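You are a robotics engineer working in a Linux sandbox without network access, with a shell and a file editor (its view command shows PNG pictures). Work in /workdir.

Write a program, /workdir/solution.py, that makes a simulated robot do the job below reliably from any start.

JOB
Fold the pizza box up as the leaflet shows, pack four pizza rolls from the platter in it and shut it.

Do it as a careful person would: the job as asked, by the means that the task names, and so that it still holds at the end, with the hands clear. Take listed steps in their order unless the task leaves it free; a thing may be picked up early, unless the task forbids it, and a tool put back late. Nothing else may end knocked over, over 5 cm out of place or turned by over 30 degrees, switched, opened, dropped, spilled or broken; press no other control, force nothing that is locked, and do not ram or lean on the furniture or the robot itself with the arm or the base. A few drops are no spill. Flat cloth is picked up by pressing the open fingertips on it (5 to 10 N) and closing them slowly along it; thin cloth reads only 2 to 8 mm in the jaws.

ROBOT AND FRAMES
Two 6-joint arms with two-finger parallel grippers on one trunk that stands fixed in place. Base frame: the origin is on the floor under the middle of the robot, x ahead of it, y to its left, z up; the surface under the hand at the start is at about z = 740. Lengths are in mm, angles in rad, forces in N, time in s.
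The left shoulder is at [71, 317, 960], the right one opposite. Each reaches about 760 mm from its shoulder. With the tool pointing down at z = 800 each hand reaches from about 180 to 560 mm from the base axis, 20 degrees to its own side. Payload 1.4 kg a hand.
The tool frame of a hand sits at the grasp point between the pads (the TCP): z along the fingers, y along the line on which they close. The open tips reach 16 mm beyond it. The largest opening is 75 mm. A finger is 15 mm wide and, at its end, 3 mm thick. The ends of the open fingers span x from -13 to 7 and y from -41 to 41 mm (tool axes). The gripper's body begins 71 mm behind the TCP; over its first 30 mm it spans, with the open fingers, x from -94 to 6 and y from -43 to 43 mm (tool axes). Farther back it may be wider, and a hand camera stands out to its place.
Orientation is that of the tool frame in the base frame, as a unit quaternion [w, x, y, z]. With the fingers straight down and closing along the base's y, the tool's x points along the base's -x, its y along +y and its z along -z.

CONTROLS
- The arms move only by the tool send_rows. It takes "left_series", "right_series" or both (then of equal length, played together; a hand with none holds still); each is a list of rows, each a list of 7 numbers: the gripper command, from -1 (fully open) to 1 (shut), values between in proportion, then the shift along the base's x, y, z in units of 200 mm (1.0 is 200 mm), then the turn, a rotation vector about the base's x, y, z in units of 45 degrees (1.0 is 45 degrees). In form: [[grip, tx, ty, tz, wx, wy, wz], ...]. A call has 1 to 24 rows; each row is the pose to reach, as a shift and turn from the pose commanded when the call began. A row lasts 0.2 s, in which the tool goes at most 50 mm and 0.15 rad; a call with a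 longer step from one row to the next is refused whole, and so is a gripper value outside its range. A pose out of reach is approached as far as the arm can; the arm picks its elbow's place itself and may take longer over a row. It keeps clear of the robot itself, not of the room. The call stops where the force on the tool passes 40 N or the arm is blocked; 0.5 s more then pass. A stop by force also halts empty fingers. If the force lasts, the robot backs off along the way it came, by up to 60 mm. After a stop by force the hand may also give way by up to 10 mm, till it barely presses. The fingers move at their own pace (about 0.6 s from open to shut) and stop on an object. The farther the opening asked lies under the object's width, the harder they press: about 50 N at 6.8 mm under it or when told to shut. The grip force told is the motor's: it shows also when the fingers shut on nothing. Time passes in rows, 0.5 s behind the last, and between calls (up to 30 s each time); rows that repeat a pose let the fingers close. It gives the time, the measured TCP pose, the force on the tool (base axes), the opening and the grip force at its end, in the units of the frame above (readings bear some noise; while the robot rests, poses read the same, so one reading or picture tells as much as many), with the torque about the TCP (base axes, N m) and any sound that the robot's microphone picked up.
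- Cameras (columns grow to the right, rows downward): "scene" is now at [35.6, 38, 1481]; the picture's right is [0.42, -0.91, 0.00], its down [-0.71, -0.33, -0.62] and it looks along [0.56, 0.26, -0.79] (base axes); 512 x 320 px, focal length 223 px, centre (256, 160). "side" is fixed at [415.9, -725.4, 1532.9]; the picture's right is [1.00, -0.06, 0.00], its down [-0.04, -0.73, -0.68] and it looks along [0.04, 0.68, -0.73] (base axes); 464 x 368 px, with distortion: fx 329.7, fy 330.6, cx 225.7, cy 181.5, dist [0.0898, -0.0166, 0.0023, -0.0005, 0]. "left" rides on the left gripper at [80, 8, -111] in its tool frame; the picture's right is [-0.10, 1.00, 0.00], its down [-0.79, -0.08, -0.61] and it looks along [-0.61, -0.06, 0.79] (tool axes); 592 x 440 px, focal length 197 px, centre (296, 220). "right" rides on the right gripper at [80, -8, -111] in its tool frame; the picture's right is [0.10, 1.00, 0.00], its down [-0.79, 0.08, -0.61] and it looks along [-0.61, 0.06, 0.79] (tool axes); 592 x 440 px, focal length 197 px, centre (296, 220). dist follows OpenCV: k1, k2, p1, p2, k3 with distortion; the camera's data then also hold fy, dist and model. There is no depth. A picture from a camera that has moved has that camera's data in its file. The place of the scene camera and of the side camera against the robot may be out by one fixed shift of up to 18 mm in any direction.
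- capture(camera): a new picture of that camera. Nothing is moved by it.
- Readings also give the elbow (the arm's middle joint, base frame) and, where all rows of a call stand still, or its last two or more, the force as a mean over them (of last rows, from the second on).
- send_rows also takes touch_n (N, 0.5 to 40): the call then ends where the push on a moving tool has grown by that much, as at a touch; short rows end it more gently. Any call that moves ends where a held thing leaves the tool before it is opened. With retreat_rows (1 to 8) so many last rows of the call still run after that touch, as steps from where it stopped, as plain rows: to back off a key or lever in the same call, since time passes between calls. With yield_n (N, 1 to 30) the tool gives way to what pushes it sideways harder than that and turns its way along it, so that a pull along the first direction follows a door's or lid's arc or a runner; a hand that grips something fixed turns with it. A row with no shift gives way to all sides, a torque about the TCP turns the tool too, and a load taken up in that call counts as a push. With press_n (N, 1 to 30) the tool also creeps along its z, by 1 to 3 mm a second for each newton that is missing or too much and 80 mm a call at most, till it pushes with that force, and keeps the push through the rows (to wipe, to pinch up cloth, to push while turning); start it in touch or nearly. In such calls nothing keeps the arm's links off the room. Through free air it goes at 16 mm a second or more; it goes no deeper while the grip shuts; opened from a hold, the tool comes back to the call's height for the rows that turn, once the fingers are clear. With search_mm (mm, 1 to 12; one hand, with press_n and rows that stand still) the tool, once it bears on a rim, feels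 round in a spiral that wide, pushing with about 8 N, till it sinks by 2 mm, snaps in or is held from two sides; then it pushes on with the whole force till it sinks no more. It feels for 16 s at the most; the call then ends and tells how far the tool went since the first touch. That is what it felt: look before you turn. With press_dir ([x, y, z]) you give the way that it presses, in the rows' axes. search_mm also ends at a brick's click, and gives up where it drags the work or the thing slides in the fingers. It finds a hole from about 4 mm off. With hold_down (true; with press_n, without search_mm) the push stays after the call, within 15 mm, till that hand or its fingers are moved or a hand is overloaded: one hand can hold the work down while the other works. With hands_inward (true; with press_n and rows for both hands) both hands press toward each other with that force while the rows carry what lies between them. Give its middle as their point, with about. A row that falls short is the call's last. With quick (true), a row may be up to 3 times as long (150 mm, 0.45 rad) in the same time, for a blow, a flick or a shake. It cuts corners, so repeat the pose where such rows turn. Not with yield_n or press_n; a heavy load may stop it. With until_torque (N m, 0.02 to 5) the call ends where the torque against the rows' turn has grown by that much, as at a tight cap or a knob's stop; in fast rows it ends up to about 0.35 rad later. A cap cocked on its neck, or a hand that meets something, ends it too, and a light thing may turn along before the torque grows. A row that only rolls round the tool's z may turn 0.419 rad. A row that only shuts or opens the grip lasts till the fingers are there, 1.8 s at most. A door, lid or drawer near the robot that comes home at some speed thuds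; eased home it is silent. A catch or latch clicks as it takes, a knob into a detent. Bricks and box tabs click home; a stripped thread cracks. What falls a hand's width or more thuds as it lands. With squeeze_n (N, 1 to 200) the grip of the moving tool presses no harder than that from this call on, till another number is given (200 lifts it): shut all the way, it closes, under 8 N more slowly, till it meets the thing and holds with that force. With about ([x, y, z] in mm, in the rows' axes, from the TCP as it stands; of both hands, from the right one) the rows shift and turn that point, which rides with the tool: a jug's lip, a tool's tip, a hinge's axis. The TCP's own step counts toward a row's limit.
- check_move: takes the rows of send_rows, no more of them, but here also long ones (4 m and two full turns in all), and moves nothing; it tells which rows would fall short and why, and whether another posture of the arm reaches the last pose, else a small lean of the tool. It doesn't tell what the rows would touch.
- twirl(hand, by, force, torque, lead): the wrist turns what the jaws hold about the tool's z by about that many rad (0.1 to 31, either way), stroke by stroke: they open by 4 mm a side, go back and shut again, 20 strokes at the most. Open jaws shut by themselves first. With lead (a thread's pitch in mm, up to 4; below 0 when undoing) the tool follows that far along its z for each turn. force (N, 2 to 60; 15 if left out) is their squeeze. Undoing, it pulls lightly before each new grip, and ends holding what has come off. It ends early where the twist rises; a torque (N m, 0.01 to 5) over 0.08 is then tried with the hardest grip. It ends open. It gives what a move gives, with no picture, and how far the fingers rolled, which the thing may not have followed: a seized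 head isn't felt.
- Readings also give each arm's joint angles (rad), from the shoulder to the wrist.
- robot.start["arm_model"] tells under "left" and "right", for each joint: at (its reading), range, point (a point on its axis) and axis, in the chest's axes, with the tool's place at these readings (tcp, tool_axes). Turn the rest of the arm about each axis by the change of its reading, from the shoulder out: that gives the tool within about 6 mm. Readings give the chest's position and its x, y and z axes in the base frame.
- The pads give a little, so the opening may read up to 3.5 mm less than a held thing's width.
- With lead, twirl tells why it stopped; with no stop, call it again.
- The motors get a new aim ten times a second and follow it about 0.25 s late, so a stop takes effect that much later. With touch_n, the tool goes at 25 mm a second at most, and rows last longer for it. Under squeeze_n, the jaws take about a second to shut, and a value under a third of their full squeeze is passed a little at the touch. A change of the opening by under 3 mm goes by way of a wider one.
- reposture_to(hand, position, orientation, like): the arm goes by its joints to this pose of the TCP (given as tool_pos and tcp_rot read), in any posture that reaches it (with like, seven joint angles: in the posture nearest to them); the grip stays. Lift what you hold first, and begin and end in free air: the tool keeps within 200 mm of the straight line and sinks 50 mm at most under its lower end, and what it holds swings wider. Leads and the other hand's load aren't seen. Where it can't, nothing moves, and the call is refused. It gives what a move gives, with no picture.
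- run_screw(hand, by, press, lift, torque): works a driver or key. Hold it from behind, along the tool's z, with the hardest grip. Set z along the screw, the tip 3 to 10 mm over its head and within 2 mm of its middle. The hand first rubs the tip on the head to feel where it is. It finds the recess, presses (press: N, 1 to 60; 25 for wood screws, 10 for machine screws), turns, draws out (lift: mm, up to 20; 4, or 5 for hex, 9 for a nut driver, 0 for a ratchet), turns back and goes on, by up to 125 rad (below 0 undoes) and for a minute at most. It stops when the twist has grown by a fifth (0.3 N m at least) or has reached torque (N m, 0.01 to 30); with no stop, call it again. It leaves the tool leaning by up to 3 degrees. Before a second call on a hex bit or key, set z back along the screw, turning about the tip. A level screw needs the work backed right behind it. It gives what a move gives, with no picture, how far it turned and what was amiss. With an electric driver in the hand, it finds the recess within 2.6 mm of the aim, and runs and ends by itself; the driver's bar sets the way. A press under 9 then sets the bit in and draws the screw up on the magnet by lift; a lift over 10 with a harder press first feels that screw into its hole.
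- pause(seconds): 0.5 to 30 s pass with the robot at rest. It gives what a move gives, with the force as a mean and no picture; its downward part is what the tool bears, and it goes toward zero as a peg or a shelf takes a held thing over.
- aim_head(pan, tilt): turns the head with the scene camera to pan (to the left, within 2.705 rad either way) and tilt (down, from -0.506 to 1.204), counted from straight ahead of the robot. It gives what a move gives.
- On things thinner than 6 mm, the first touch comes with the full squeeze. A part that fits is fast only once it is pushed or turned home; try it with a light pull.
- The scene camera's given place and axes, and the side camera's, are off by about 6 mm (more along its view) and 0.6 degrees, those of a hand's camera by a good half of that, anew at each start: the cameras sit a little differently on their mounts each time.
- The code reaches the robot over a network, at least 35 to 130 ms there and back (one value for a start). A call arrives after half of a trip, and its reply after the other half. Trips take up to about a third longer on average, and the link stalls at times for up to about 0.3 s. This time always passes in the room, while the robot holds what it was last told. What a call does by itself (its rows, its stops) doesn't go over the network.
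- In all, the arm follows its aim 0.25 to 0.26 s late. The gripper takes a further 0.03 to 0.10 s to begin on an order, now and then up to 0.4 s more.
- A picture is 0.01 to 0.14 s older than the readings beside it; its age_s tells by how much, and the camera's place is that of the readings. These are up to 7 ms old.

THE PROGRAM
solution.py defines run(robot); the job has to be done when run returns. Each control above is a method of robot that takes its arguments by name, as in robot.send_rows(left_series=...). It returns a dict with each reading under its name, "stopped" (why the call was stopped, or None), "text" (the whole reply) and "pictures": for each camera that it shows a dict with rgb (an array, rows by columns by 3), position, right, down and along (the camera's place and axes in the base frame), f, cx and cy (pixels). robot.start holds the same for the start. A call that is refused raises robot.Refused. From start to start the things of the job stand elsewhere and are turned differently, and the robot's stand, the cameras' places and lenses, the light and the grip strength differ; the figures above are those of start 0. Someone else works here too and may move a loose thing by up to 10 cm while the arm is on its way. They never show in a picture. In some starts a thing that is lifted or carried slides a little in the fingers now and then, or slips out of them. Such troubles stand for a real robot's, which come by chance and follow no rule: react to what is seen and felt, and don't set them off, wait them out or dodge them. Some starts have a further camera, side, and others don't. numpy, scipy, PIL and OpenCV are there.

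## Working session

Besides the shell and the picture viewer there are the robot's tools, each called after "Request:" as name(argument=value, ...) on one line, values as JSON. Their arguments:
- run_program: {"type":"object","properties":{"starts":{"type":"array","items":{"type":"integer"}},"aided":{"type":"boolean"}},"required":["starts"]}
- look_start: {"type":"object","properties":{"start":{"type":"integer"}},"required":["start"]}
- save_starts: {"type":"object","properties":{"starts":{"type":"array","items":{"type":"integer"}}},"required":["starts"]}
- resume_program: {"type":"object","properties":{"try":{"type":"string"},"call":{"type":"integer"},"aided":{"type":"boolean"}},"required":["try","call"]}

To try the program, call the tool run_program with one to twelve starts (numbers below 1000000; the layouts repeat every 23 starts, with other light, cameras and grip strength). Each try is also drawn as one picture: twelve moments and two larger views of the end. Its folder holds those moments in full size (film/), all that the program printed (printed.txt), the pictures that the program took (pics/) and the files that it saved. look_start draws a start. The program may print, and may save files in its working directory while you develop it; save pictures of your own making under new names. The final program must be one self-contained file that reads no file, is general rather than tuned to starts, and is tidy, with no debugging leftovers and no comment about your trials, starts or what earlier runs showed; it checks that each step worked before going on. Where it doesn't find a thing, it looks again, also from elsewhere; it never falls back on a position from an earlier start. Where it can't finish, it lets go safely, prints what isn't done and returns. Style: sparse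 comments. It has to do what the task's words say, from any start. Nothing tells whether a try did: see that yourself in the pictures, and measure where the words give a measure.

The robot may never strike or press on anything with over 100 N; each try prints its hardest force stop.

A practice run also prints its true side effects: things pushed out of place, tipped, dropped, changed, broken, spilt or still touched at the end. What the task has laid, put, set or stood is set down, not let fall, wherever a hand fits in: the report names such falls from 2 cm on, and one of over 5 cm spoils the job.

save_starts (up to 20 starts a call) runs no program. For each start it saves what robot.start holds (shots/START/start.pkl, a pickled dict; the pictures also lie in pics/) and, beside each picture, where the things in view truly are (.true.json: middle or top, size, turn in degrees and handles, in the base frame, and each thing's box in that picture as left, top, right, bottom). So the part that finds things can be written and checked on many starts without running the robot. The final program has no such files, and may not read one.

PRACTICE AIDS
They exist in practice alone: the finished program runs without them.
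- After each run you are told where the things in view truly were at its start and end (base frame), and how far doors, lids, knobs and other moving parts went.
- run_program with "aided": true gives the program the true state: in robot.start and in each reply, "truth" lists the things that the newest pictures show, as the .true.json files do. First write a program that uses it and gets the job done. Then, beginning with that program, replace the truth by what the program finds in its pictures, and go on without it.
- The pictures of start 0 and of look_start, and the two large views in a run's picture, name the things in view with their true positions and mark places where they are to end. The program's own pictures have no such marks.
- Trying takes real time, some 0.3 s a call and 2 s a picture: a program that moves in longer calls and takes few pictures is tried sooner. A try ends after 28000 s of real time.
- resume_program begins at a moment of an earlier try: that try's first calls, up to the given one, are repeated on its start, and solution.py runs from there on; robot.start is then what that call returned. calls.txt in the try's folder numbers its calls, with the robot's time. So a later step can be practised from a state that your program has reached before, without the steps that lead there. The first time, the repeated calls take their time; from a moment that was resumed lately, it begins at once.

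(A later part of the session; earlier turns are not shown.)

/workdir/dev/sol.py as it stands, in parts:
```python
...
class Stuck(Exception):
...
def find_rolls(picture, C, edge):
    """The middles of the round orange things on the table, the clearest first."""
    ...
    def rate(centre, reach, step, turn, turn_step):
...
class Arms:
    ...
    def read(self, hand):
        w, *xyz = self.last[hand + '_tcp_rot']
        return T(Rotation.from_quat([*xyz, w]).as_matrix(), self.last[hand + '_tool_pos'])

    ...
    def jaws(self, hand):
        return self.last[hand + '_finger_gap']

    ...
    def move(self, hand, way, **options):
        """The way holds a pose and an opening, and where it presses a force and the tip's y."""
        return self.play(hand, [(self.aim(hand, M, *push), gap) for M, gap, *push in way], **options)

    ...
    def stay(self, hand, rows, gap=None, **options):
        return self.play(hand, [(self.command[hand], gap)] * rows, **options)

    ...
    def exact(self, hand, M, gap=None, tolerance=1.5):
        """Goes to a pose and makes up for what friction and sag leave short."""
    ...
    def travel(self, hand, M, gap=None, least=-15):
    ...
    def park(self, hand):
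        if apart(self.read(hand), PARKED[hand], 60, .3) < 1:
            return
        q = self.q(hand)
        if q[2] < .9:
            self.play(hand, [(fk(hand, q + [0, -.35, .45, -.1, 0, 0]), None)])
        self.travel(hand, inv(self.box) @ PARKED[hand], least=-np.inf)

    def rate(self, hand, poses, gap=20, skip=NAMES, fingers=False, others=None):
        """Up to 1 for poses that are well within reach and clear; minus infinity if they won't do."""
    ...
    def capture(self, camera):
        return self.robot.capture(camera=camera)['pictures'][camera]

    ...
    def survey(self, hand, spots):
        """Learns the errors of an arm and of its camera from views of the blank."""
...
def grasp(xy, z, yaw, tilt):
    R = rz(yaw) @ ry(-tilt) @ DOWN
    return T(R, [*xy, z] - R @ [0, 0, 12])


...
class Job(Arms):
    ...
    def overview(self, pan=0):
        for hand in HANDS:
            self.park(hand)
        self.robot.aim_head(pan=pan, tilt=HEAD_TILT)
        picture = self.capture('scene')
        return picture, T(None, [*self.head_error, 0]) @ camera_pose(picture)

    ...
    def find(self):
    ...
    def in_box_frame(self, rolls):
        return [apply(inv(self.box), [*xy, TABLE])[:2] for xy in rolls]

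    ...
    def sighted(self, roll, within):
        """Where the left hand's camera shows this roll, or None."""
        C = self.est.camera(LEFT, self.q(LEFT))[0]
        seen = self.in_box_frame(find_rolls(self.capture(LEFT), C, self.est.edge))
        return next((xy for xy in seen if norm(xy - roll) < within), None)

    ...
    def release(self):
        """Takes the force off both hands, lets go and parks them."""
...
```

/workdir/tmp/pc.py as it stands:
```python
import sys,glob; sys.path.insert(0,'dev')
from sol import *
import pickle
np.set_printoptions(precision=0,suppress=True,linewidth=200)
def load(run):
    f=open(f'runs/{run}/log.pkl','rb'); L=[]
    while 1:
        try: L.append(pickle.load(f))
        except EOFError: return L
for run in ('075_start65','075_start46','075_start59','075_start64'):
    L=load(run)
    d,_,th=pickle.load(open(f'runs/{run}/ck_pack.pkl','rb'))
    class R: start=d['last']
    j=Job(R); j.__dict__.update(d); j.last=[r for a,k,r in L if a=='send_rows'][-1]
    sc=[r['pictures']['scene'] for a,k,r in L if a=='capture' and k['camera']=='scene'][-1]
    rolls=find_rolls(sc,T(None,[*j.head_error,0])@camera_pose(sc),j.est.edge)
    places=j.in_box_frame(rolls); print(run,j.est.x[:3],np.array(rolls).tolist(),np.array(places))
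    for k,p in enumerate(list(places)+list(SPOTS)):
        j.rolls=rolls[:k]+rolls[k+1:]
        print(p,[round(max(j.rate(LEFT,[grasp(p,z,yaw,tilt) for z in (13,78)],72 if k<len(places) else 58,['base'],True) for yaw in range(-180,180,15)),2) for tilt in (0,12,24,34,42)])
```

```bash
cd /workdir; cat > tmp/tr.py <<'E'
exec(open('tmp/pc.py').read().split("for run in")[0])
L=load(sys.argv[1]); last={}
for n,(a,k,r) in enumerate(L):
    for t in r.get('truth',[]) or []:
        if 'roll' in t['name']:
            s={kk:v for kk,v in t.items() if kk not in('box','name','picture_box','boxes')}
            key=t['name']; v=str({kk:(np.round(vv).tolist() if kk in('centre','size') else vv) for kk,vv in s.items() if kk in ('centre','size','tilt','broken','state')})
            if last.get(key)!=v: print(n,key,v if last else t); last[key]=v
E
python3 tmp/tr.py 074_start51 | cut -c1-300 | head -40; grep -il "broke" runs/074_start51/*.txt
```

```text
0 pizza roll {'name': 'pizza roll', 'centre': [500.0, 132.0, 754.0], 'size': [52.0, 51.0, 20.0], 'yaw': 73.0, 'tilt': 0, 'foot_top_z': [744.0, 763.0]}
0 pizza roll {'centre': [525.0, 214.0, 754.0], 'size': [52.0, 51.0, 20.0], 'tilt': 0}
0 pizza roll {'centre': [410.0, 160.0, 754.0], 'size': [52.0, 51.0, 20.0], 'tilt': 0}
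0 pizza roll {'centre': [435.0, 242.0, 754.0], 'size': [52.0, 51.0, 20.0], 'tilt': 0}
1 pizza roll {'centre': [500.0, 132.0, 754.0], 'size': [52.0, 51.0, 20.0], 'tilt': 0}
1 pizza roll {'centre': [525.0, 214.0, 754.0], 'size': [52.0, 51.0, 20.0], 'tilt': 0}
1 pizza roll {'centre': [410.0, 160.0, 754.0], 'size': [52.0, 51.0, 20.0], 'tilt': 0}
1 pizza roll {'centre': [435.0, 242.0, 754.0], 'size': [52.0, 51.0, 20.0], 'tilt': 0}
2 pizza roll {'centre': [500.0, 132.0, 754.0], 'size': [52.0, 51.0, 20.0], 'tilt': 0}
2 pizza roll {'centre': [525.0, 214.0, 754.0], 'size': [52.0, 51.0, 20.0], 'tilt': 0}
2 pizza roll {'centre': [410.0, 160.0, 754.0], 'size': [52.0, 51.0, 20.0], 'tilt': 0}
2 pizza roll {'centre': [435.0, 242.0, 754.0], 'size': [52.0, 51.0, 20.0], 'tilt': 0}
3 pizza roll {'centre': [500.0, 132.0, 754.0], 'size': [52.0, 51.0, 20.0], 'tilt': 0}
3 pizza roll {'centre': [525.0, 214.0, 754.0], 'size': [52.0, 51.0, 20.0], 'tilt': 0}
3 pizza roll {'centre': [410.0, 160.0, 754.0], 'size': [52.0, 51.0, 20.0], 'tilt': 0}
3 pizza roll {'centre': [435.0, 242.0, 754.0], 'size': [52.0, 51.0, 20.0], 'tilt': 0}
4 pizza roll {'centre': [500.0, 132.0, 754.0], 'size': [52.0, 51.0, 20.0], 'tilt': 0}
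4 pizza roll {'centre': [525.0, 214.0, 754.0], 'size': [52.0, 51.0, 20.0], 'tilt': 0}
4 pizza roll {'centre': [410.0, 160.0, 754.0], 'size': [52.0, 51.0, 20.0], 'tilt': 0}
4 pizza roll {'centre': [435.0, 242.0, 754.0], 'size': [52.0, 51.0, 20.0], 'tilt': 0}
5 pizza roll {'centre': [500.0, 132.0, 754.0], 'size': [52.0, 51.0, 20.0], 'tilt': 0}
5 pizza roll {'centre': [525.0, 214.0, 754.0], 'size': [52.0, 51.0, 20.0], 'tilt': 0}
5 pizza roll {'centre': [410.0, 160.0, 754.0], 'size': [52.0, 51.0, 20.0], 'tilt': 0}
5 pizza roll {'centre': [435.0, 242.0, 754.0], 'size': [52.0, 51.0, 20.0], 'tilt': 0}
6 pizza roll {'centre': [500.0, 132.0, 754.0], 'size': [52.0, 51.0, 20.0], 'tilt': 0}
6 pizza roll {'centre': [525.0, 214.0, 754.0], 'size': [52.0, 51.0, 20.0], 'tilt': 0}
6 pizza roll {'centre': [410.0, 160.0, 754.0], 'size': [52.0, 51.0, 20.0], 'tilt': 0}
6 pizza roll {'centre': [435.0, 242.0, 754.0], 'size': [52.0, 51.0, 20.0], 'tilt': 0}
7 pizza roll {'centre': [500.0, 132.0, 754.0], 'size': [52.0, 51.0, 20.0], 'tilt': 0}
7 pizza roll {'centre': [525.0, 214.0, 754.0], 'size': [52.0, 51.0, 20.0], 'tilt': 0}
7 pizza roll {'centre': [410.0, 160.0, 754.0], 'size': [52.0, 51.0, 20.0], 'tilt': 0}
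7 pizza roll {'centre': [435.0, 242.0, 754.0], 'size': [52.0, 51.0, 20.0], 'tilt': 0}
8 pizza roll {'centre': [500.0, 132.0, 754.0], 'size': [52.0, 51.0, 20.0], 'tilt': 0}
8 pizza roll {'centre': [525.0, 214.0, 754.0], 'size': [52.0, 51.0, 20.0], 'tilt': 0}
8 pizza roll {'centre': [410.0, 160.0, 754.0], 'size': [52.0, 51.0, 20.0], 'tilt': 0}
8 pizza roll {'centre': [435.0, 242.0, 754.0], 'size': [52.0, 51.0, 20.0], 'tilt': 0}
9 pizza roll {'centre': [500.0, 132.0, 754.0], 'size': [52.0, 51.0, 20.0], 'tilt': 0}
9 pizza roll {'centre': [525.0, 214.0, 754.0], 'size': [52.0, 51.0, 20.0], 'tilt': 0}
9 pizza roll {'centre': [410.0, 160.0, 754.0], 'size': [52.0, 51.0, 20.0], 'tilt': 0}
9 pizza roll {'centre': [435.0, 242.0, 754.0], 'size': [52.0, 51.0, 20.0], 'tilt': 0}Traceback (most recent call last):
  File "/workdir/tmp/tr.py", line 8, in <module>
    if last.get(key)!=v: print(n,key,v if last else t); last[key]=v
                         ~~~~~^^^^^^^^^^^^^^^^^^^^^^^^
BrokenPipeError: [Errno 32] Broken pipe
```

```bash
cd /workdir; grep -n "def holds_roll" -A42 tmp/src_before_ctx/d_job.py; grep -E "carry|set_down" runs/075_start46/trace.txt | grep -v "^  look" | sed -E 's/box\[[^]]*\][^[]*//; s/<pack//' | awk '{$3=substr($3,1,14); print}' | cut -c1-150 | head -30; cat dev/cfg; cat dev/mk
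```

```text
574:    def holds_roll(self):
575-        return 28 < self.jaws(LEFT) < 58 and self.opening[LEFT] == 0
576-
577-    def set_down(self, xy, *turn):
578-        self.exact(LEFT, grasp(xy, 36, *turn), None, 2)
579-        if self.holds_roll():
580-            self.to(LEFT, grasp(xy, 11, *turn), step=12)
581-        self.stay(LEFT, 3, 60)
582-        self.to(LEFT, grasp(xy, 85, *turn))
583-
584-    def carry(self, roll, spot):
585-        tilt, yaw_take, yaw_put = self.plan_carry(roll, spot)
586-        self.travel(LEFT, grasp(roll, 85, yaw_take, tilt), 72)
587-        C = self.est.camera(LEFT, self.q(LEFT))[0]
588-        seen = self.in_box_frame(find_rolls(self.capture(LEFT), C, self.est.edge))
589-        close = [xy for xy in seen if norm(xy - roll) < 35]
590-        if not close:
591-            return
592-        roll = close[0]
593-        self.exact(LEFT, grasp(roll, 40, yaw_take, tilt), 72, 2)
594-        self.to(LEFT, grasp(roll, 13, yaw_take, tilt), step=15)
595-        self.stay(LEFT, 1, 0, squeeze_n=7)
596-        self.stay(LEFT, 4)
597-        self.to(LEFT, grasp(roll, 45, yaw_take, tilt), step=15)
598-        self.bias[LEFT] = np.zeros(3)
599-        if roll[0] > 155 and self.holds_roll():
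600-            before, gate = self.box, (155, spot[1])
601-            self.to(LEFT, grasp(gate, 45, yaw_put, tilt), step=30)
602-            if not self.fit(self.view(LEFT)) or apart(before, self.box, 20, .15) > 1:
603-                place = apply(inv(self.box) @ before, [*roll, 0])[:2]
604-                yaw = yaw_take + np.degrees(change(self.box, before)[1][2])
605-                self.to(LEFT, grasp(place, 45, yaw, tilt), step=30)
606-                self.set_down(place, yaw, tilt)
607-                raise Stuck('the box is no longer where it was')
608-        if not self.holds_roll():
609-            self.to(LEFT, raised(self.at(LEFT), 45), 60)
610-            return
611-        self.move(LEFT, [(raised(self.at(LEFT), 29), 0), (grasp(spot, 74, yaw_put, tilt), 0)], step=30)
612-        self.set_down(spot, yaw_put, tilt)
613-
614-    def pack(self):
615-        self.packing_place()
616-        for _ in range(10):
389 t650.1 travel:950<car l13 [411.3 18.4 323.8] g71.9/0 F[ 0. -2. 2.]
390 t653.1 travel:950<car l12 [ 470. -156.5 80.4] g71.9/0 F[ 2. 10. -1.]
391 capture {'camera': 'left'} sighted:1760<carry
392 t654.2 exact:877<carr l2 [ 462.8 -164.9 40.7] g71.9/0 F[1. 8. 0.]
393 t655.0 exact:877<carr l1 [ 461.3 -168.1 41. ] g71.9/0 F[-1. -6. -0.]
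394 capture {'camera': 'left'} sighted:1760<carry
395 t655.9 exact:877<carr l1 [ 464.9 -169.8 38. ] g71.9/0 F[-1. -0. 1.]
396 t656.6 exact:877<carr l1 [ 466.5 -164.3 31.3] g71.9/0 F[-1. -3. -0.]
397 t657.5 exact:877<carr l1 [ 467. -165.4 34.5] g71.9/0 F[-1. -0. 0.]
398 t658.2 exact:877<carr l1 [ 466.8 -166.4 36.6] g71.9/0 F[-0. 0. -1.]
399 t659.2 carry:1771 l2 [ 467. -169.5 15.7] g71.9/0 F[1. 8. 1.]
400 t662.4 carry:1773 l8 [ 465.8 -167.3 12.3] g39.0/27 F[ 2. 12. 1.]
401 t663.2 carry:1774 l3 [ 466.5 -167.8 13.4] g43.4/1 F[ 1. 1. -1.]
402 t664.4 carry:1774 l3 [ 466.2 -166.3 42.1] g43.4/1 F[ 0. -1. -2.]
403 t665.3 carry:1786 l2 [ 466.2 -166.1 86.9] g60.4/0 F[-1. -6. -0.]
409 t679.9 travel:950<car l18 [ 400.8 -112.2 204.9] g72.4/0 F[ 0. 7. -2.]
410 t684.1 travel:950<car l18 [ 467.8 -159.4 83.8] g72.4/0 F[-1. -9. -0.]
411 capture {'camera': 'left'} sighted:1760<carry
412 t685.3 exact:877<carr l2 [ 458.7 -165.4 41.8] g72.4/0 F[1. 6. 0.]
413 t686.1 exact:877<carr l1 [ 457. -168. 41.3] g72.4/0 F[ 0. -4. -0.]
414 capture {'camera': 'left'} sighted:1760<carry
415 t687.0 exact:877<carr l1 [ 462.6 -167.8 36.1] g72.4/0 F[-1. -4. 1.]
416 t687.8 exact:877<carr l1 [ 463.8 -166.6 34.6] g72.4/0 F[ -2. -12. -2.]
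417 t688.5 exact:877<carr l1 [ 464.5 -165.8 34.1] g72.4/0 F[ 0. -1. -1.]
418 t689.3 exact:877<carr l1 [ 465. -166.4 35.9] g72.4/0 F[ 0. -1. -1.]
419 t690.3 carry:1771 l2 [ 464.9 -170. 16.3] g72.4/0 F[-0. 1. 1.]
420 t693.3 carry:1773 l8 [ 466. -168.1 13.4] g43.3/1 F[-0. -1. 1.]
421 t694.5 carry:1774 l3 [ 466.6 -167.5 41.2] g43.3/1 F[-1. -5. -1.]
422 t695.5 carry:1786 l2 [ 467.8 -166.6 81. ] g60.2/0 F[ 0. -2. -2.]
428 t708.2 travel:950<car l13 [430.3 2.6 231. ] g72.2/0 F[ 1. 1. -1.]
#!/usr/bin/env python3
import sys,json
d={}
for a in sys.argv[1:]:
    k,v=a.split('='); d[k]=int(v) if v.isdigit() and k!='ck' else v
json.dump(d,open('/workdir/dev/cfg.json','w'))
import os; os.system('/workdir/dev/mk')
if 'ck' in d:
    import glob
    for r in glob.glob(f"/workdir/runs/{d['ck']}*"): print(r,[l[:130] for l in open(r+'/out.txt') if l.startswith('MARK '+d.get('name',d['from'])+' ')])
#!/bin/bash
cd /workdir; cat src/[a-d]_*.py > dev/sol.py
if [ "$1" = final ]; then cp dev/sol.py solution.py; else printf "import sys; sys.path.insert(0,'/workdir/dev'); sys.dont_write_bytecode=True\nfrom exp import run\n" > solution.py; fi
python3 -c "import sys; sys.path.insert(0,'dev'); import sol"
```

```bash
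cd /workdir; cat > dev/x_roll.py <<'E'
s.find()
s.park(RIGHT)
s.survey(LEFT, [(100, 10, 60, 15), (110, 30, 90, 25), (150, 0, 60, 35)])
s.est.leaflet=[p for p in s.est.leaflet if min(norm(np.subtract(p,r)) for r in s.rolls)>130]
rolls=find_rolls(*s.overview(0), s.est.edge)
if len(rolls)<4: rolls=find_rolls(*s.overview(.45), s.est.edge)
places=s.in_box_frame(rolls); order=np.argsort([norm(p) for p in places]); off=int(abs(s.est.x[0]))%4
def tr(s,xy):
    R=[t for t in s.last.get('truth',[]) if 'roll' in t['name']]
    if not R: return ''
    t=min(R,key=lambda t:norm(np.subtract(t['centre'][:2],xy))); return {k:v for k,v in t.items() if k not in('name','box','picture_box')}
for i,k in enumerate(order):
    N=[2,3,4.5,6][(i+off)%4]; roll=places[k]; s.rolls=rolls[:k]+rolls[k+1:]
    plans=[]
    for tilt in (0,12,24,34,42):
        for yaw in range(-180,180,15):
            plans.append((s.rate(LEFT,[grasp(roll,z,yaw,tilt) for z in (19,78)],72,['base'],True)-abs(yaw+90)/900-tilt/200,yaw,tilt))
    sc,yaw,tilt=max(plans)
    print('ROLL',np.int_(rolls[k]),'N',N,'yaw',yaw,'tilt',tilt,round(sc,2))
    if sc<-9: continue
    try:
      for rep in range(3):
        s.travel(LEFT, grasp(roll, 85, yaw, tilt), 72)
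        r=s.sighted(roll,30)
        if r is None: print('  unseen'); break
        roll=r
        s.exact(LEFT, grasp(roll, 42, yaw, tilt), 72, 2)
        s.to(LEFT, grasp(roll, 13, yaw, tilt), step=15)
        out=[f'z{s.tip(LEFT)[2]:.0f}']
        g=lambda: out.append(f"{s.jaws(LEFT)}/{s.last['left_finger_force']}")
        s.stay(LEFT, 1, 0, squeeze_n=N); g()
        s.stay(LEFT, 4); g()
        if rep==0: s.capture(LEFT)
        s.to(LEFT, grasp(roll, 45, yaw, tilt), step=15); g()
        s.move(LEFT,[(grasp(roll+[-70,50], 45, yaw, tilt),None),(grasp(roll, 45, yaw, tilt),None)],step=30); g()
        s.exact(LEFT, grasp(roll, 36, yaw, tilt), None, 2)
        s.to(LEFT, grasp(roll, 13, yaw, tilt), step=12)
        s.stay(LEFT, 3, 60)
        s.to(LEFT, grasp(roll, 85, yaw, tilt))
        print('  ',s.robot.n,np.round(roll),*out)
    except Stuck as e: print('  stuck',e)
s.release()
E
dev/cfg code=x_roll.py dump=0
```

```text
(no output)
```

Request:
run_program(starts=[46,47,51,54,59,62,64,65], aided=true)

```text
start 46: the program ran to its end; ended at 254 s after 204 calls; force stops 0; side effects: none; picture: runs/076_start46/film.png
truly, at the start (base frame, mm): pizza box middle [451.0, -81.0, 741.0], turned -172.0 degrees; pizza roll middle [540.0, 298.0, 754.0], turned 57.0 degrees; pizza box inside top [451.0, -82.0, 743.0], turned -172.0 degrees; pizza roll middle [577.0, 384.0, 754.0], turned -143.0 degrees; pizza roll middle [461.0, 332.0, 754.0], turned -23.0 degrees; pizza roll middle [498.0, 418.0, 754.0], turned 137.0 degrees; pizza box right front ear middle [320.0, 26.0, 741.0], turned to -0.0 degrees (shut 90.0, open 0.0); pizza box right side middle [336.0, -96.0, 741.0], turned to 0.0 degrees (shut 90.0, open 0.0); pizza box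 front wall middle [435.0, 39.0, 741.0], turned to -0.0 degrees (shut 90.0, open 0.0); pizza box wall top middle [432.0, 66.0, 741.0], turned to -0.0 degrees (shut 90.0, open 0.0); platter middle [519.0, 358.0, 745.0], turned -23.0 degrees; pizza box inner wall middle [428.0, 93.0, 741.0], turned to 0.0 degrees (shut 90.0, open 0.0); pizza box right back ear middle [352.0, -215.0, 741.0], turned to 0.0 degrees (shut 90.0, open 0.0); pizza box back wall middle [467.0, -200.0, 741.0], turned to -0.0 degrees (shut 90.0, open 0.0); pizza box left front ear middle [550.0, 56.0, 741.0], turned to -0.0 degrees (shut 90.0, open 0.0); pizza box left side middle [566.0, -65.0, 741.0], turned to 0.0 degrees (shut 90.0, open 0.0)
truly, at the end (base frame, mm): pizza box middle [451.0, -81.0, 741.0], turned -172.0 degrees; pizza roll middle [546.0, 301.0, 754.0], turned 59.0 degrees; pizza box inside top [451.0, -82.0, 743.0], turned -172.0 degrees; pizza roll middle [456.0, 355.0, 754.0], turned -18.0 degrees; pizza roll middle [577.0, 385.0, 754.0], turned -144.0 degrees; pizza roll middle [501.0, 415.0, 754.0], turned 142.0 degrees; pizza box right lid wing middle [377.0, -332.0, 741.0], turned to 0.0 degrees (shut 90.0, open 0.0); pizza box lid flap middle [496.0, -425.0, 741.0], turned to 0.0 degrees (shut 90.0, open 0.0); pizza box lid middle [482.0, -315.0, 741.0], turned to 0.0 degrees (shut 90.0, open 0.0); platter middle [519.0, 358.0, 745.0], turned -23.0 degrees
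truly, parts that move: pizza box right front ear turns from 90 (shut) to 0 (open) degrees: -0 at the start, -0 to -0 on the way, -0 at the end; pizza box right side turns from 90 (shut) to 0 (open) degrees: 0 at the start, 0 to 0 on the way, 0 at the end; pizza box front wall turns from 90 (shut) to 0 (open) degrees: -0 at the start, -0 to -0 on the way, -0 at the end; pizza box wall top turns from 90 (shut) to 0 (open) degrees: -0 at the start, -0 to -0 on the way, -0 at the end; pizza box inner wall turns from 90 (shut) to 0 (open) degrees: 0 at the start, 0 to 0 on the way, 0 at the end; pizza box right back ear turns from 90 (shut) to 0 (open) degrees: 0 at the start, 0 to 0 on the way, 0 at the end; pizza box back wall turns from 90 (shut) to 0 (open) degrees: -0 at the start, -0 to -0 on the way, -0 at the end; pizza box left front ear turns from 90 (shut) to 0 (open) degrees: -0 at the start, -0 to -0 on the way, -0 at the end

start 47: the program ran to its end; ended at 265 s after 197 calls; force stops 0; side effects: none; picture: runs/076_start47/film.png
truly, at the start (base frame, mm): pizza box middle [354.0, -84.0, 741.0], turned -179.0 degrees; pizza roll middle [319.0, 268.0, 754.0], turned 167.0 degrees; pizza box inside top [354.0, -86.0, 743.0], turned -179.0 degrees; pizza roll middle [405.0, 278.0, 754.0], turned -113.0 degrees; pizza roll middle [331.0, 175.0, 754.0], turned 7.0 degrees; pizza roll middle [416.0, 185.0, 754.0], turned 87.0 degrees; platter middle [368.0, 226.0, 745.0], turned 7.0 degrees; pizza box right side middle [238.0, -86.0, 741.0], turned to 0.0 degrees (shut 90.0, open 0.0); pizza box right front ear middle [237.0, 37.0, 741.0], turned to -0.0 degrees (shut 90.0, open 0.0); pizza box front wall middle [352.0, 37.0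, 741.0], turned to -0.0 degrees (shut 90.0, open 0.0); pizza box wall top middle [352.0, 64.0, 741.0], turned to -0.0 degrees (shut 90.0, open 0.0); pizza box inner wall middle [352.0, 91.0, 741.0], turned to 0.0 degrees (shut 90.0, open 0.0); pizza box right back ear middle [240.0, -206.0, 741.0], turned to 0.0 degrees (shut 90.0, open 0.0); pizza box back wall middle [355.0, -205.0, 741.0], turned to -0.0 degrees (shut 90.0, open 0.0); pizza box left side middle [469.0, -83.0, 741.0], turned to 0.0 degrees (shut 90.0, open 0.0); pizza box left front ear middle [468.0, 40.0, 741.0], turned to -0.0 degrees (shut 90.0, open 0.0)
truly, at the end (base frame, mm): pizza box middle [354.0, -84.0, 741.0], turned -179.0 degrees; pizza roll middle [333.0, 177.0, 754.0], turned 2.0 degrees; pizza box inside top [354.0, -86.0, 743.0], turned -179.0 degrees; pizza roll middle [421.0, 184.0, 754.0], turned 82.0 degrees; pizza roll middle [323.0, 268.0, 754.0], turned 166.0 degrees; pizza roll middle [410.0, 280.0, 754.0], turned -113.0 degrees; pizza box lid flap middle [358.0, -431.0, 741.0], turned to 0.0 degrees (shut 90.0, open 0.0); pizza box right lid wing middle [251.0, -325.0, 741.0], turned to 0.0 degrees (shut 90.0, open 0.0); pizza box lid middle [357.0, -320.0, 741.0], turned to 0.0 degrees (shut 90.0, open 0.0); pizza box left lid wing middle [462.0, -322.0, 741.0], turned to 0.0 degrees (shut 90.0, open 0.0)
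truly, parts that move: pizza box right side turns from 90 (shut) to 0 (open) degrees: 0 at the start, 0 to 0 on the way, 0 at the end; pizza box right front ear turns from 90 (shut) to 0 (open) degrees: -0 at the start, -0 to -0 on the way, -0 at the end; pizza box front wall turns from 90 (shut) to 0 (open) degrees: -0 at the start, -0 to -0 on the way, -0 at the end; pizza box wall top turns from 90 (shut) to 0 (open) degrees: -0 at the start, -0 to -0 on the way, -0 at the end; pizza box inner wall turns from 90 (shut) to 0 (open) degrees: 0 at the start, 0 to 0 on the way, 0 at the end; pizza box right back ear turns from 90 (shut) to 0 (open) degrees: 0 at the start, 0 to 0 on the way, 0 at the end; pizza box back wall turns from 90 (shut) to 0 (open) degrees: -0 at the start, -0 to -0 on the way, -0 at the end; pizza box left side turns from 90 (shut) to 0 (open) degrees: 0 at the start, 0 to 0 on the way, 0 at the end

start 51: the program ran to its end; ended at 29 s after 15 calls; force stops 0; side effects: none; picture: runs/076_start51/film.png
truly, at the start (base frame, mm): pizza box middle [442.0, -213.0, 741.0], turned 136.0 degrees; pizza roll middle [500.0, 132.0, 754.0], turned 73.0 degrees; pizza box inside top [441.0, -214.0, 743.0], turned 136.0 degrees; pizza roll middle [525.0, 214.0, 754.0], turned 153.0 degrees; pizza roll middle [410.0, 160.0, 754.0], turned -127.0 degrees; pizza roll middle [435.0, 242.0, 754.0], turned -47.0 degrees; pizza box right side middle [359.0, -132.0, 741.0], turned to 0.0 degrees (shut 90.0, open 0.0); pizza box right back ear middle [275.0, -219.0, 741.0], turned to 0.0 degrees (shut 90.0, open 0.0); pizza box right front ear middle [444.0, -45.0, 741.0], turned to -0.0 degrees (shut 90.0, open 0.0); pizza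 box back wall middle [358.0, -299.0, 741.0], turned to -0.0 degrees (shut 90.0, open 0.0); pizza box right lid wing middle [199.0, -311.0, 741.0], turned to 0.0 degrees (shut 90.0, open 0.0); pizza box front wall middle [526.0, -126.0, 741.0], turned to -0.0 degrees (shut 90.0, open 0.0); pizza box wall top middle [545.0, -107.0, 741.0], turned to -0.0 degrees (shut 90.0, open 0.0); pizza box inner wall middle [564.0, -87.0, 741.0], turned to 0.0 degrees (shut 90.0, open 0.0); pizza box lid middle [277.0, -382.0, 741.0], turned to 0.0 degrees (shut 90.0, open 0.0); platter middle [467.0, 187.0, 745.0], turned 73.0 degrees
truly, at the end (base frame, mm): pizza box middle [442.0, -213.0, 741.0], turned 136.0 degrees; pizza roll middle [500.0, 132.0, 754.0], turned 73.0 degrees; pizza box inside top [441.0, -214.0, 743.0], turned 136.0 degrees; pizza roll middle [525.0, 214.0, 754.0], turned 153.0 degrees; pizza roll middle [410.0, 160.0, 754.0], turned -127.0 degrees; pizza roll middle [435.0, 242.0, 754.0], turned -47.0 degrees; pizza box lid flap middle [200.0, -462.0, 741.0], turned to 0.0 degrees (shut 90.0, open 0.0); pizza box left lid wing middle [351.0, -458.0, 741.0], turned to 0.0 degrees (shut 90.0, open 0.0); pizza box lid middle [277.0, -382.0, 741.0], turned to 0.0 degrees (shut 90.0, open 0.0); pizza box right lid wing middle [199.0, -311.0, 741.0], turned to 0.0 degrees (shut 90.0, open 0.0); pizza box left back ear middle [441.0, -380.0, 741.0], turned to 0.0 degrees (shut 90.0, open 0.0); pizza box back wall middle [358.0, -299.0, 741.0], turned to -0.0 degrees (shut 90.0, open 0.0); pizza box right back ear middle [275.0, -219.0, 741.0], turned to 0.0 degrees (shut 90.0, open 0.0)
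truly, parts that move: pizza box right side turns from 90 (shut) to 0 (open) degrees: 0 at the start, 0 to 0 on the way, 0 at the end; pizza box right back ear turns from 90 (shut) to 0 (open) degrees: 0 at the start, 0 to 0 on the way, 0 at the end; pizza box right front ear turns from 90 (shut) to 0 (open) degrees: -0 at the start, -0 to -0 on the way, -0 at the end; pizza box back wall turns from 90 (shut) to 0 (open) degrees: -0 at the start, -0 to -0 on the way, -0 at the end; pizza box right lid wing turns from 90 (shut) to 0 (open) degrees: 0 at the start, 0 to 0 on the way, 0 at the end; pizza box front wall turns from 90 (shut) to 0 (open) degrees: -0 at the start, -0 to -0 on the way, -0 at the end; pizza box wall top turns from 90 (shut) to 0 (open) degrees: -0 at the start, -0 to -0 on the way, -0 at the end; pizza box inner wall turns from 90 (shut) to 0 (open) degrees: 0 at the start, 0 to 0 on the way, 0 at the end

start 54: the program ran to its end; ended at 231 s after 182 calls; force stops 0; side effects: none; picture: runs/076_start54/film.png
truly, at the start (base frame, mm): pizza box middle [403.0, -276.0, 741.0], turned -142.0 degrees; pizza roll middle [357.0, 193.0, 754.0], turned -39.0 degrees; pizza box inside top [404.0, -277.0, 743.0], turned -142.0 degrees; pizza roll middle [398.0, 268.0, 754.0], turned -119.0 degrees; pizza roll middle [481.0, 222.0, 754.0], turned 41.0 degrees; pizza roll middle [439.0, 147.0, 754.0], turned 121.0 degrees; pizza box front wall middle [329.0, -180.0, 741.0], turned to -0.0 degrees (shut 90.0, open 0.0); pizza box wall top middle [312.0, -158.0, 741.0], turned to -0.0 degrees (shut 90.0, open 0.0); pizza box inner wall middle [295.0, -137.0, 741.0], turned to 0.0 degrees (shut 90.0, open 0.0); pizza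 box left front ear middle [419.0, -108.0, 741.0], turned to -0.0 degrees (shut 90.0, open 0.0); pizza box left side middle [494.0, -205.0, 741.0], turned to 0.0 degrees (shut 90.0, open 0.0); pizza box right front ear middle [236.0, -249.0, 741.0], turned to -0.0 degrees (shut 90.0, open 0.0); pizza box right side middle [311.0, -346.0, 741.0], turned to 0.0 degrees (shut 90.0, open 0.0); pizza box back wall middle [476.0, -371.0, 741.0], turned to -0.0 degrees (shut 90.0, open 0.0); pizza box left back ear middle [567.0, -300.0, 741.0], turned to 0.0 degrees (shut 90.0, open 0.0); pizza box right back ear middle [385.0, -441.0, 741.0], turned to 0.0 degrees (shut 90.0, open 0.0)
truly, at the end (base frame, mm): pizza box middle [403.0, -276.0, 741.0], turned -142.0 degrees; pizza roll middle [438.0, 149.0, 754.0], turned 115.0 degrees; pizza box inside top [404.0, -277.0, 743.0], turned -142.0 degrees; pizza roll middle [358.0, 194.0, 754.0], turned -39.0 degrees; pizza roll middle [481.0, 228.0, 754.0], turned 39.0 degrees; pizza roll middle [400.0, 273.0, 754.0], turned -117.0 degrees; pizza box right back ear middle [385.0, -441.0, 741.0], turned to 0.0 degrees (shut 90.0, open 0.0); pizza box right lid wing middle [465.0, -530.0, 741.0], turned to 0.0 degrees (shut 90.0, open 0.0); pizza box right side middle [311.0, -346.0, 741.0], turned to 0.0 degrees (shut 90.0, open 0.0); pizza box back wall middle [476.0, -371.0, 741.0], turned to -0.0 degrees (shut 90.0, open 0.0); pizza box right front ear middle [236.0, -249.0, 741.0], turned to -0.0 degrees (shut 90.0, open 0.0); pizza box lid middle [547.0, -463.0, 741.0], turned to 0.0 degrees (shut 90.0, open 0.0)
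truly, parts that move: pizza box front wall turns from 90 (shut) to 0 (open) degrees: -0 at the start, -0 to -0 on the way, -0 at the end; pizza box wall top turns from 90 (shut) to 0 (open) degrees: -0 at the start, -0 to -0 on the way, -0 at the end; pizza box inner wall turns from 90 (shut) to 0 (open) degrees: 0 at the start, 0 to 0 on the way, 0 at the end; pizza box left front ear turns from 90 (shut) to 0 (open) degrees: -0 at the start, -0 to -0 on the way, -0 at the end; pizza box left side turns from 90 (shut) to 0 (open) degrees: 0 at the start, 0 to 0 on the way, 0 at the end; pizza box right front ear turns from 90 (shut) to 0 (open) degrees: -0 at the start, -0 to -0 on the way, -0 at the end; pizza box right side turns from 90 (shut) to 0 (open) degrees: 0 at the start, 0 to 0 on the way, 0 at the end; pizza box back wall turns from 90 (shut) to 0 (open) degrees: -0 at the start, -0 to -0 on the way, -0 at the end

start 59: the program ran to its end; ended at 212 s after 163 calls; force stops 0; side effects: none; picture: runs/076_start59/film.png
truly, at the start (base frame, mm): pizza box middle [450.0, -240.0, 741.0], turned 159.0 degrees; pizza roll middle [552.0, 173.0, 754.0], turned -51.0 degrees; pizza box inside top [449.0, -242.0, 743.0], turned 159.0 degrees; pizza roll middle [626.0, 232.0, 754.0], turned 109.0 degrees; pizza roll middle [606.0, 106.0, 754.0], turned 29.0 degrees; pizza roll middle [680.0, 165.0, 754.0], turned -171.0 degrees; pizza box right front ear middle [385.0, -85.0, 741.0], turned to -0.0 degrees (shut 90.0, open 0.0); pizza box right side middle [341.0, -199.0, 741.0], turned to 0.0 degrees (shut 90.0, open 0.0); pizza box front wall middle [493.0, -127.0, 741.0], turned to -0.0 degrees (shut 90.0, open 0.0);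 pizza box wall top middle [502.0, -102.0, 741.0], turned to -0.0 degrees (shut 90.0, open 0.0); pizza box inner wall middle [512.0, -77.0, 741.0], turned to 0.0 degrees (shut 90.0, open 0.0); pizza box right back ear middle [299.0, -312.0, 741.0], turned to 0.0 degrees (shut 90.0, open 0.0); pizza box back wall middle [407.0, -353.0, 741.0], turned to -0.0 degrees (shut 90.0, open 0.0); platter middle [616.0, 169.0, 745.0], turned -51.0 degrees; pizza box left front ear middle [601.0, -167.0, 741.0], turned to -0.0 degrees (shut 90.0, open 0.0); pizza box left side middle [558.0, -281.0, 741.0], turned to 0.0 degrees (shut 90.0, open 0.0)
truly, at the end (base frame, mm): pizza box middle [450.0, -240.0, 741.0], turned 159.0 degrees; pizza roll middle [637.0, 159.0, 754.0], turned -176.0 degrees; pizza box inside top [449.0, -242.0, 743.0], turned 159.0 degrees; pizza roll middle [595.0, 106.0, 754.0], turned 21.0 degrees; pizza roll middle [554.0, 174.0, 754.0], turned -52.0 degrees; pizza roll middle [627.0, 228.0, 754.0], turned 108.0 degrees; pizza box lid flap middle [326.0, -565.0, 741.0], turned to 0.0 degrees (shut 90.0, open 0.0); pizza box right lid wing middle [265.0, -426.0, 741.0], turned to 0.0 degrees (shut 90.0, open 0.0); pizza box lid middle [365.0, -461.0, 741.0], turned to 0.0 degrees (shut 90.0, open 0.0); pizza box left lid wing middle [463.0, -502.0, 741.0], turned to 0.0 degrees (shut 90.0, open 0.0); pizza box right back ear middle [299.0, -312.0, 741.0], turned to 0.0 degrees (shut 90.0, open 0.0); pizza box back wall middle [407.0, -353.0, 741.0], turned to -0.0 degrees (shut 90.0, open 0.0); pizza box left back ear middle [515.0, -394.0, 741.0], turned to 0.0 degrees (shut 90.0, open 0.0)
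truly, parts that move: pizza box right front ear turns from 90 (shut) to 0 (open) degrees: -0 at the start, -0 to -0 on the way, -0 at the end; pizza box right side turns from 90 (shut) to 0 (open) degrees: 0 at the start, 0 to 0 on the way, 0 at the end; pizza box front wall turns from 90 (shut) to 0 (open) degrees: -0 at the start, -0 to -0 on the way, -0 at the end; pizza box wall top turns from 90 (shut) to 0 (open) degrees: -0 at the start, -0 to -0 on the way, -0 at the end; pizza box inner wall turns from 90 (shut) to 0 (open) degrees: 0 at the start, 0 to 0 on the way, 0 at the end; pizza box right back ear turns from 90 (shut) to 0 (open) degrees: 0 at the start, 0 to 0 on the way, 0 at the end; pizza box back wall turns from 90 (shut) to 0 (open) degrees: -0 at the start, -0 to -0 on the way, -0 at the end; pizza box left front ear turns from 90 (shut) to 0 (open) degrees: -0 at the start, -0 to -0 on the way, -0 at the end

start 62: the program ran to its end; ended at 236 s after 192 calls; force stops 0; side effects: pizza roll3 broken; picture: runs/076_start62/film.png
truly, at the start (base frame, mm): pizza box middle [450.0, -257.0, 741.0], turned -169.0 degrees; pizza roll middle [366.0, 204.0, 754.0], turned -19.0 degrees; pizza box inside top [450.0, -259.0, 743.0], turned -169.0 degrees; pizza roll middle [383.0, 119.0, 754.0], turned -99.0 degrees; pizza roll middle [475.0, 138.0, 754.0], turned 101.0 degrees; pizza roll middle [458.0, 222.0, 754.0], turned -179.0 degrees; pizza box right front ear middle [313.0, -159.0, 741.0], turned to -0.0 degrees (shut 90.0, open 0.0); pizza box inner wall middle [417.0, -85.0, 741.0], turned to 0.0 degrees (shut 90.0, open 0.0); pizza box wall top middle [422.0, -112.0, 741.0], turned to -0.0 degrees (shut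 90.0, open 0.0); pizza box front wall middle [427.0, -139.0, 741.0], turned to -0.0 degrees (shut 90.0, open 0.0); pizza box right side middle [336.0, -279.0, 741.0], turned to 0.0 degrees (shut 90.0, open 0.0); pizza box left front ear middle [540.0, -115.0, 741.0], turned to -0.0 degrees (shut 90.0, open 0.0); pizza box left side middle [563.0, -236.0, 741.0], turned to 0.0 degrees (shut 90.0, open 0.0); pizza box right back ear middle [359.0, -397.0, 741.0], turned to 0.0 degrees (shut 90.0, open 0.0); platter middle [420.0, 171.0, 745.0], turned 101.0 degrees; pizza box back wall middle [473.0, -376.0, 741.0], turned to -0.0 degrees (shut 90.0, open 0.0)
truly, at the end (base frame, mm): pizza box middle [450.0, -257.0, 741.0], turned -169.0 degrees; pizza roll middle [385.0, 115.0, 754.0], turned -96.0 degrees; pizza box inside top [450.0, -259.0, 743.0], turned -169.0 degrees; pizza roll middle [475.0, 134.0, 754.0], turned 101.0 degrees; pizza roll middle [372.0, 182.0, 754.0], turned -20.0 degrees; pizza roll middle [462.0, 223.0, 754.0], turned -179.0 degrees; pizza box right lid wing middle [391.0, -513.0, 741.0], turned to 0.0 degrees (shut 90.0, open 0.0); pizza box right back ear middle [359.0, -397.0, 741.0], turned to 0.0 degrees (shut 90.0, open 0.0); pizza box lid flap middle [515.0, -598.0, 741.0], turned to 0.0 degrees (shut 90.0, open 0.0); pizza box lid middle [494.0, -489.0, 741.0], turned to 0.0 degrees (shut 90.0, open 0.0); pizza box back wall middle [473.0, -376.0, 741.0], turned to -0.0 degrees (shut 90.0, open 0.0); pizza box right side middle [336.0, -279.0, 741.0], turned to 0.0 degrees (shut 90.0, open 0.0)
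truly, parts that move: pizza box right front ear turns from 90 (shut) to 0 (open) degrees: -0 at the start, -0 to -0 on the way, -0 at the end; pizza box inner wall turns from 90 (shut) to 0 (open) degrees: 0 at the start, 0 to 0 on the way, 0 at the end; pizza box wall top turns from 90 (shut) to 0 (open) degrees: -0 at the start, -0 to -0 on the way, -0 at the end; pizza box front wall turns from 90 (shut) to 0 (open) degrees: -0 at the start, -0 to -0 on the way, -0 at the end; pizza box right side turns from 90 (shut) to 0 (open) degrees: 0 at the start, 0 to 0 on the way, 0 at the end; pizza box left front ear turns from 90 (shut) to 0 (open) degrees: -0 at the start, -0 to -0 on the way, -0 at the end; pizza box left side turns from 90 (shut) to 0 (open) degrees: 0 at the start, 0 to 0 on the way, 0 at the end; pizza box right back ear turns from 90 (shut) to 0 (open) degrees: 0 at the start, 0 to 0 on the way, 0 at the end

start 64: the program ran to its end; ended at 257 s after 199 calls; force stops 0; side effects: pizza roll2 broken; picture: runs/076_start64/film.png
truly, at the start (base frame, mm): pizza box middle [503.0, -91.0, 741.0], turned 166.0 degrees; pizza roll middle [556.0, 337.0, 754.0], turned -138.0 degrees; pizza box inside top [503.0, -93.0, 743.0], turned 166.0 degrees; pizza roll middle [498.0, 263.0, 754.0], turned 22.0 degrees; pizza roll middle [566.0, 210.0, 754.0], turned -58.0 degrees; pizza roll middle [624.0, 284.0, 754.0], turned 142.0 degrees; pizza box right side middle [391.0, -64.0, 741.0], turned to 0.0 degrees (shut 90.0, open 0.0); pizza box right back ear middle [362.0, -181.0, 741.0], turned to 0.0 degrees (shut 90.0, open 0.0); pizza box right front ear middle [420.0, 55.0, 741.0], turned to -0.0 degrees (shut 90.0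, open 0.0); pizza box back wall middle [474.0, -209.0, 741.0], turned to -0.0 degrees (shut 90.0, open 0.0); pizza box right lid wing middle [343.0, -299.0, 741.0], turned to 0.0 degrees (shut 90.0, open 0.0); pizza box front wall middle [532.0, 26.0, 741.0], turned to -0.0 degrees (shut 90.0, open 0.0); pizza box wall top middle [539.0, 52.0, 741.0], turned to -0.0 degrees (shut 90.0, open 0.0); pizza box inner wall middle [545.0, 79.0, 741.0], turned to 0.0 degrees (shut 90.0, open 0.0); pizza box lid middle [447.0, -321.0, 741.0], turned to 0.0 degrees (shut 90.0, open 0.0); pizza box left side middle [616.0, -119.0, 741.0], turned to 0.0 degrees (shut 90.0, open 0.0)
truly, at the end (base frame, mm): pizza box middle [503.0, -91.0, 741.0], turned 166.0 degrees; pizza roll middle [548.0, 189.0, 754.0], turned -36.0 degrees; pizza box inside top [503.0, -93.0, 743.0], turned 166.0 degrees; pizza roll middle [498.0, 253.0, 754.0], turned 20.0 degrees; pizza roll middle [622.0, 280.0, 754.0], turned 141.0 degrees; pizza roll middle [556.0, 332.0, 754.0], turned -142.0 degrees; pizza box lid flap middle [420.0, -429.0, 741.0], turned to 0.0 degrees (shut 90.0, open 0.0); pizza box right lid wing middle [343.0, -299.0, 741.0], turned to 0.0 degrees (shut 90.0, open 0.0); pizza box lid middle [447.0, -321.0, 741.0], turned to 0.0 degrees (shut 90.0, open 0.0)
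truly, parts that move: pizza box right side turns from 90 (shut) to 0 (open) degrees: 0 at the start, 0 to 0 on the way, 0 at the end; pizza box right back ear turns from 90 (shut) to 0 (open) degrees: 0 at the start, 0 to 0 on the way, 0 at the end; pizza box right front ear turns from 90 (shut) to 0 (open) degrees: -0 at the start, -0 to -0 on the way, -0 at the end; pizza box back wall turns from 90 (shut) to 0 (open) degrees: -0 at the start, -0 to -0 on the way, -0 at the end; pizza box right lid wing turns from 90 (shut) to 0 (open) degrees: 0 at the start, 0 to 0 on the way, 0 at the end; pizza box front wall turns from 90 (shut) to 0 (open) degrees: -0 at the start, -0 to -0 on the way, -0 at the end; pizza box wall top turns from 90 (shut) to 0 (open) degrees: -0 at the start, -0 to -0 on the way, -0 at the end; pizza box inner wall turns from 90 (shut) to 0 (open) degrees: 0 at the start, 0 to 0 on the way, 0 at the end

start 65: the program ran to its end; ended at 259 s after 191 calls; force stops 0; side effects: none; picture: runs/076_start65/film.png
truly, at the start (base frame, mm): pizza box middle [418.0, -198.0, 741.0], turned -147.0 degrees; pizza roll middle [524.0, 163.0, 754.0], turned 146.0 degrees; pizza box inside top [419.0, -200.0, 743.0], turned -147.0 degrees; pizza roll middle [453.0, 211.0, 754.0], turned -134.0 degrees; pizza roll middle [400.0, 132.0, 754.0], turned 26.0 degrees; pizza roll middle [472.0, 85.0, 754.0], turned -54.0 degrees; pizza box front wall middle [352.0, -97.0, 741.0], turned to -0.0 degrees (shut 90.0, open 0.0); pizza box wall top middle [338.0, -74.0, 741.0], turned to -0.0 degrees (shut 90.0, open 0.0); pizza box inner wall middle [323.0, -52.0, 741.0], turned to 0.0 degrees (shut 90.0, open 0.0); pizza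 box right front ear middle [255.0, -159.0, 741.0], turned to -0.0 degrees (shut 90.0, open 0.0); platter middle [462.0, 148.0, 745.0], turned 146.0 degrees; pizza box right side middle [321.0, -261.0, 741.0], turned to 0.0 degrees (shut 90.0, open 0.0); pizza box left front ear middle [448.0, -33.0, 741.0], turned to -0.0 degrees (shut 90.0, open 0.0); pizza box left side middle [515.0, -135.0, 741.0], turned to 0.0 degrees (shut 90.0, open 0.0); pizza box back wall middle [484.0, -300.0, 741.0], turned to -0.0 degrees (shut 90.0, open 0.0); pizza box right back ear middle [387.0, -362.0, 741.0], turned to 0.0 degrees (shut 90.0, open 0.0)
truly, at the end (base frame, mm): pizza box middle [418.0, -198.0, 741.0], turned -147.0 degrees; pizza roll middle [475.0, 86.0, 754.0], turned -53.0 degrees; pizza box inside top [419.0, -200.0, 743.0], turned -147.0 degrees; pizza roll middle [402.0, 138.0, 754.0], turned 28.0 degrees; pizza roll middle [525.0, 168.0, 754.0], turned 145.0 degrees; pizza roll middle [453.0, 216.0, 754.0], turned -134.0 degrees; pizza box right lid wing middle [460.0, -457.0, 741.0], turned to 0.0 degrees (shut 90.0, open 0.0); pizza box right back ear middle [387.0, -362.0, 741.0], turned to 0.0 degrees (shut 90.0, open 0.0); pizza box right side middle [321.0, -261.0, 741.0], turned to 0.0 degrees (shut 90.0, open 0.0)
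truly, parts that move: pizza box front wall turns from 90 (shut) to 0 (open) degrees: -0 at the start, -0 to -0 on the way, -0 at the end; pizza box wall top turns from 90 (shut) to 0 (open) degrees: -0 at the start, -0 to -0 on the way, -0 at the end; pizza box inner wall turns from 90 (shut) to 0 (open) degrees: 0 at the start, 0 to 0 on the way, 0 at the end; pizza box right front ear turns from 90 (shut) to 0 (open) degrees: -0 at the start, -0 to -0 on the way, -0 at the end; pizza box right side turns from 90 (shut) to 0 (open) degrees: 0 at the start, 0 to 0 on the way, 0 at the end; pizza box left front ear turns from 90 (shut) to 0 (open) degrees: -0 at the start, -0 to -0 on the way, -0 at the end; pizza box left side turns from 90 (shut) to 0 (open) degrees: 0 at the start, 0 to 0 on the way, 0 at the end; pizza box back wall turns from 90 (shut) to 0 (open) degrees: -0 at the start, -0 to -0 on the way, -0 at the end
```

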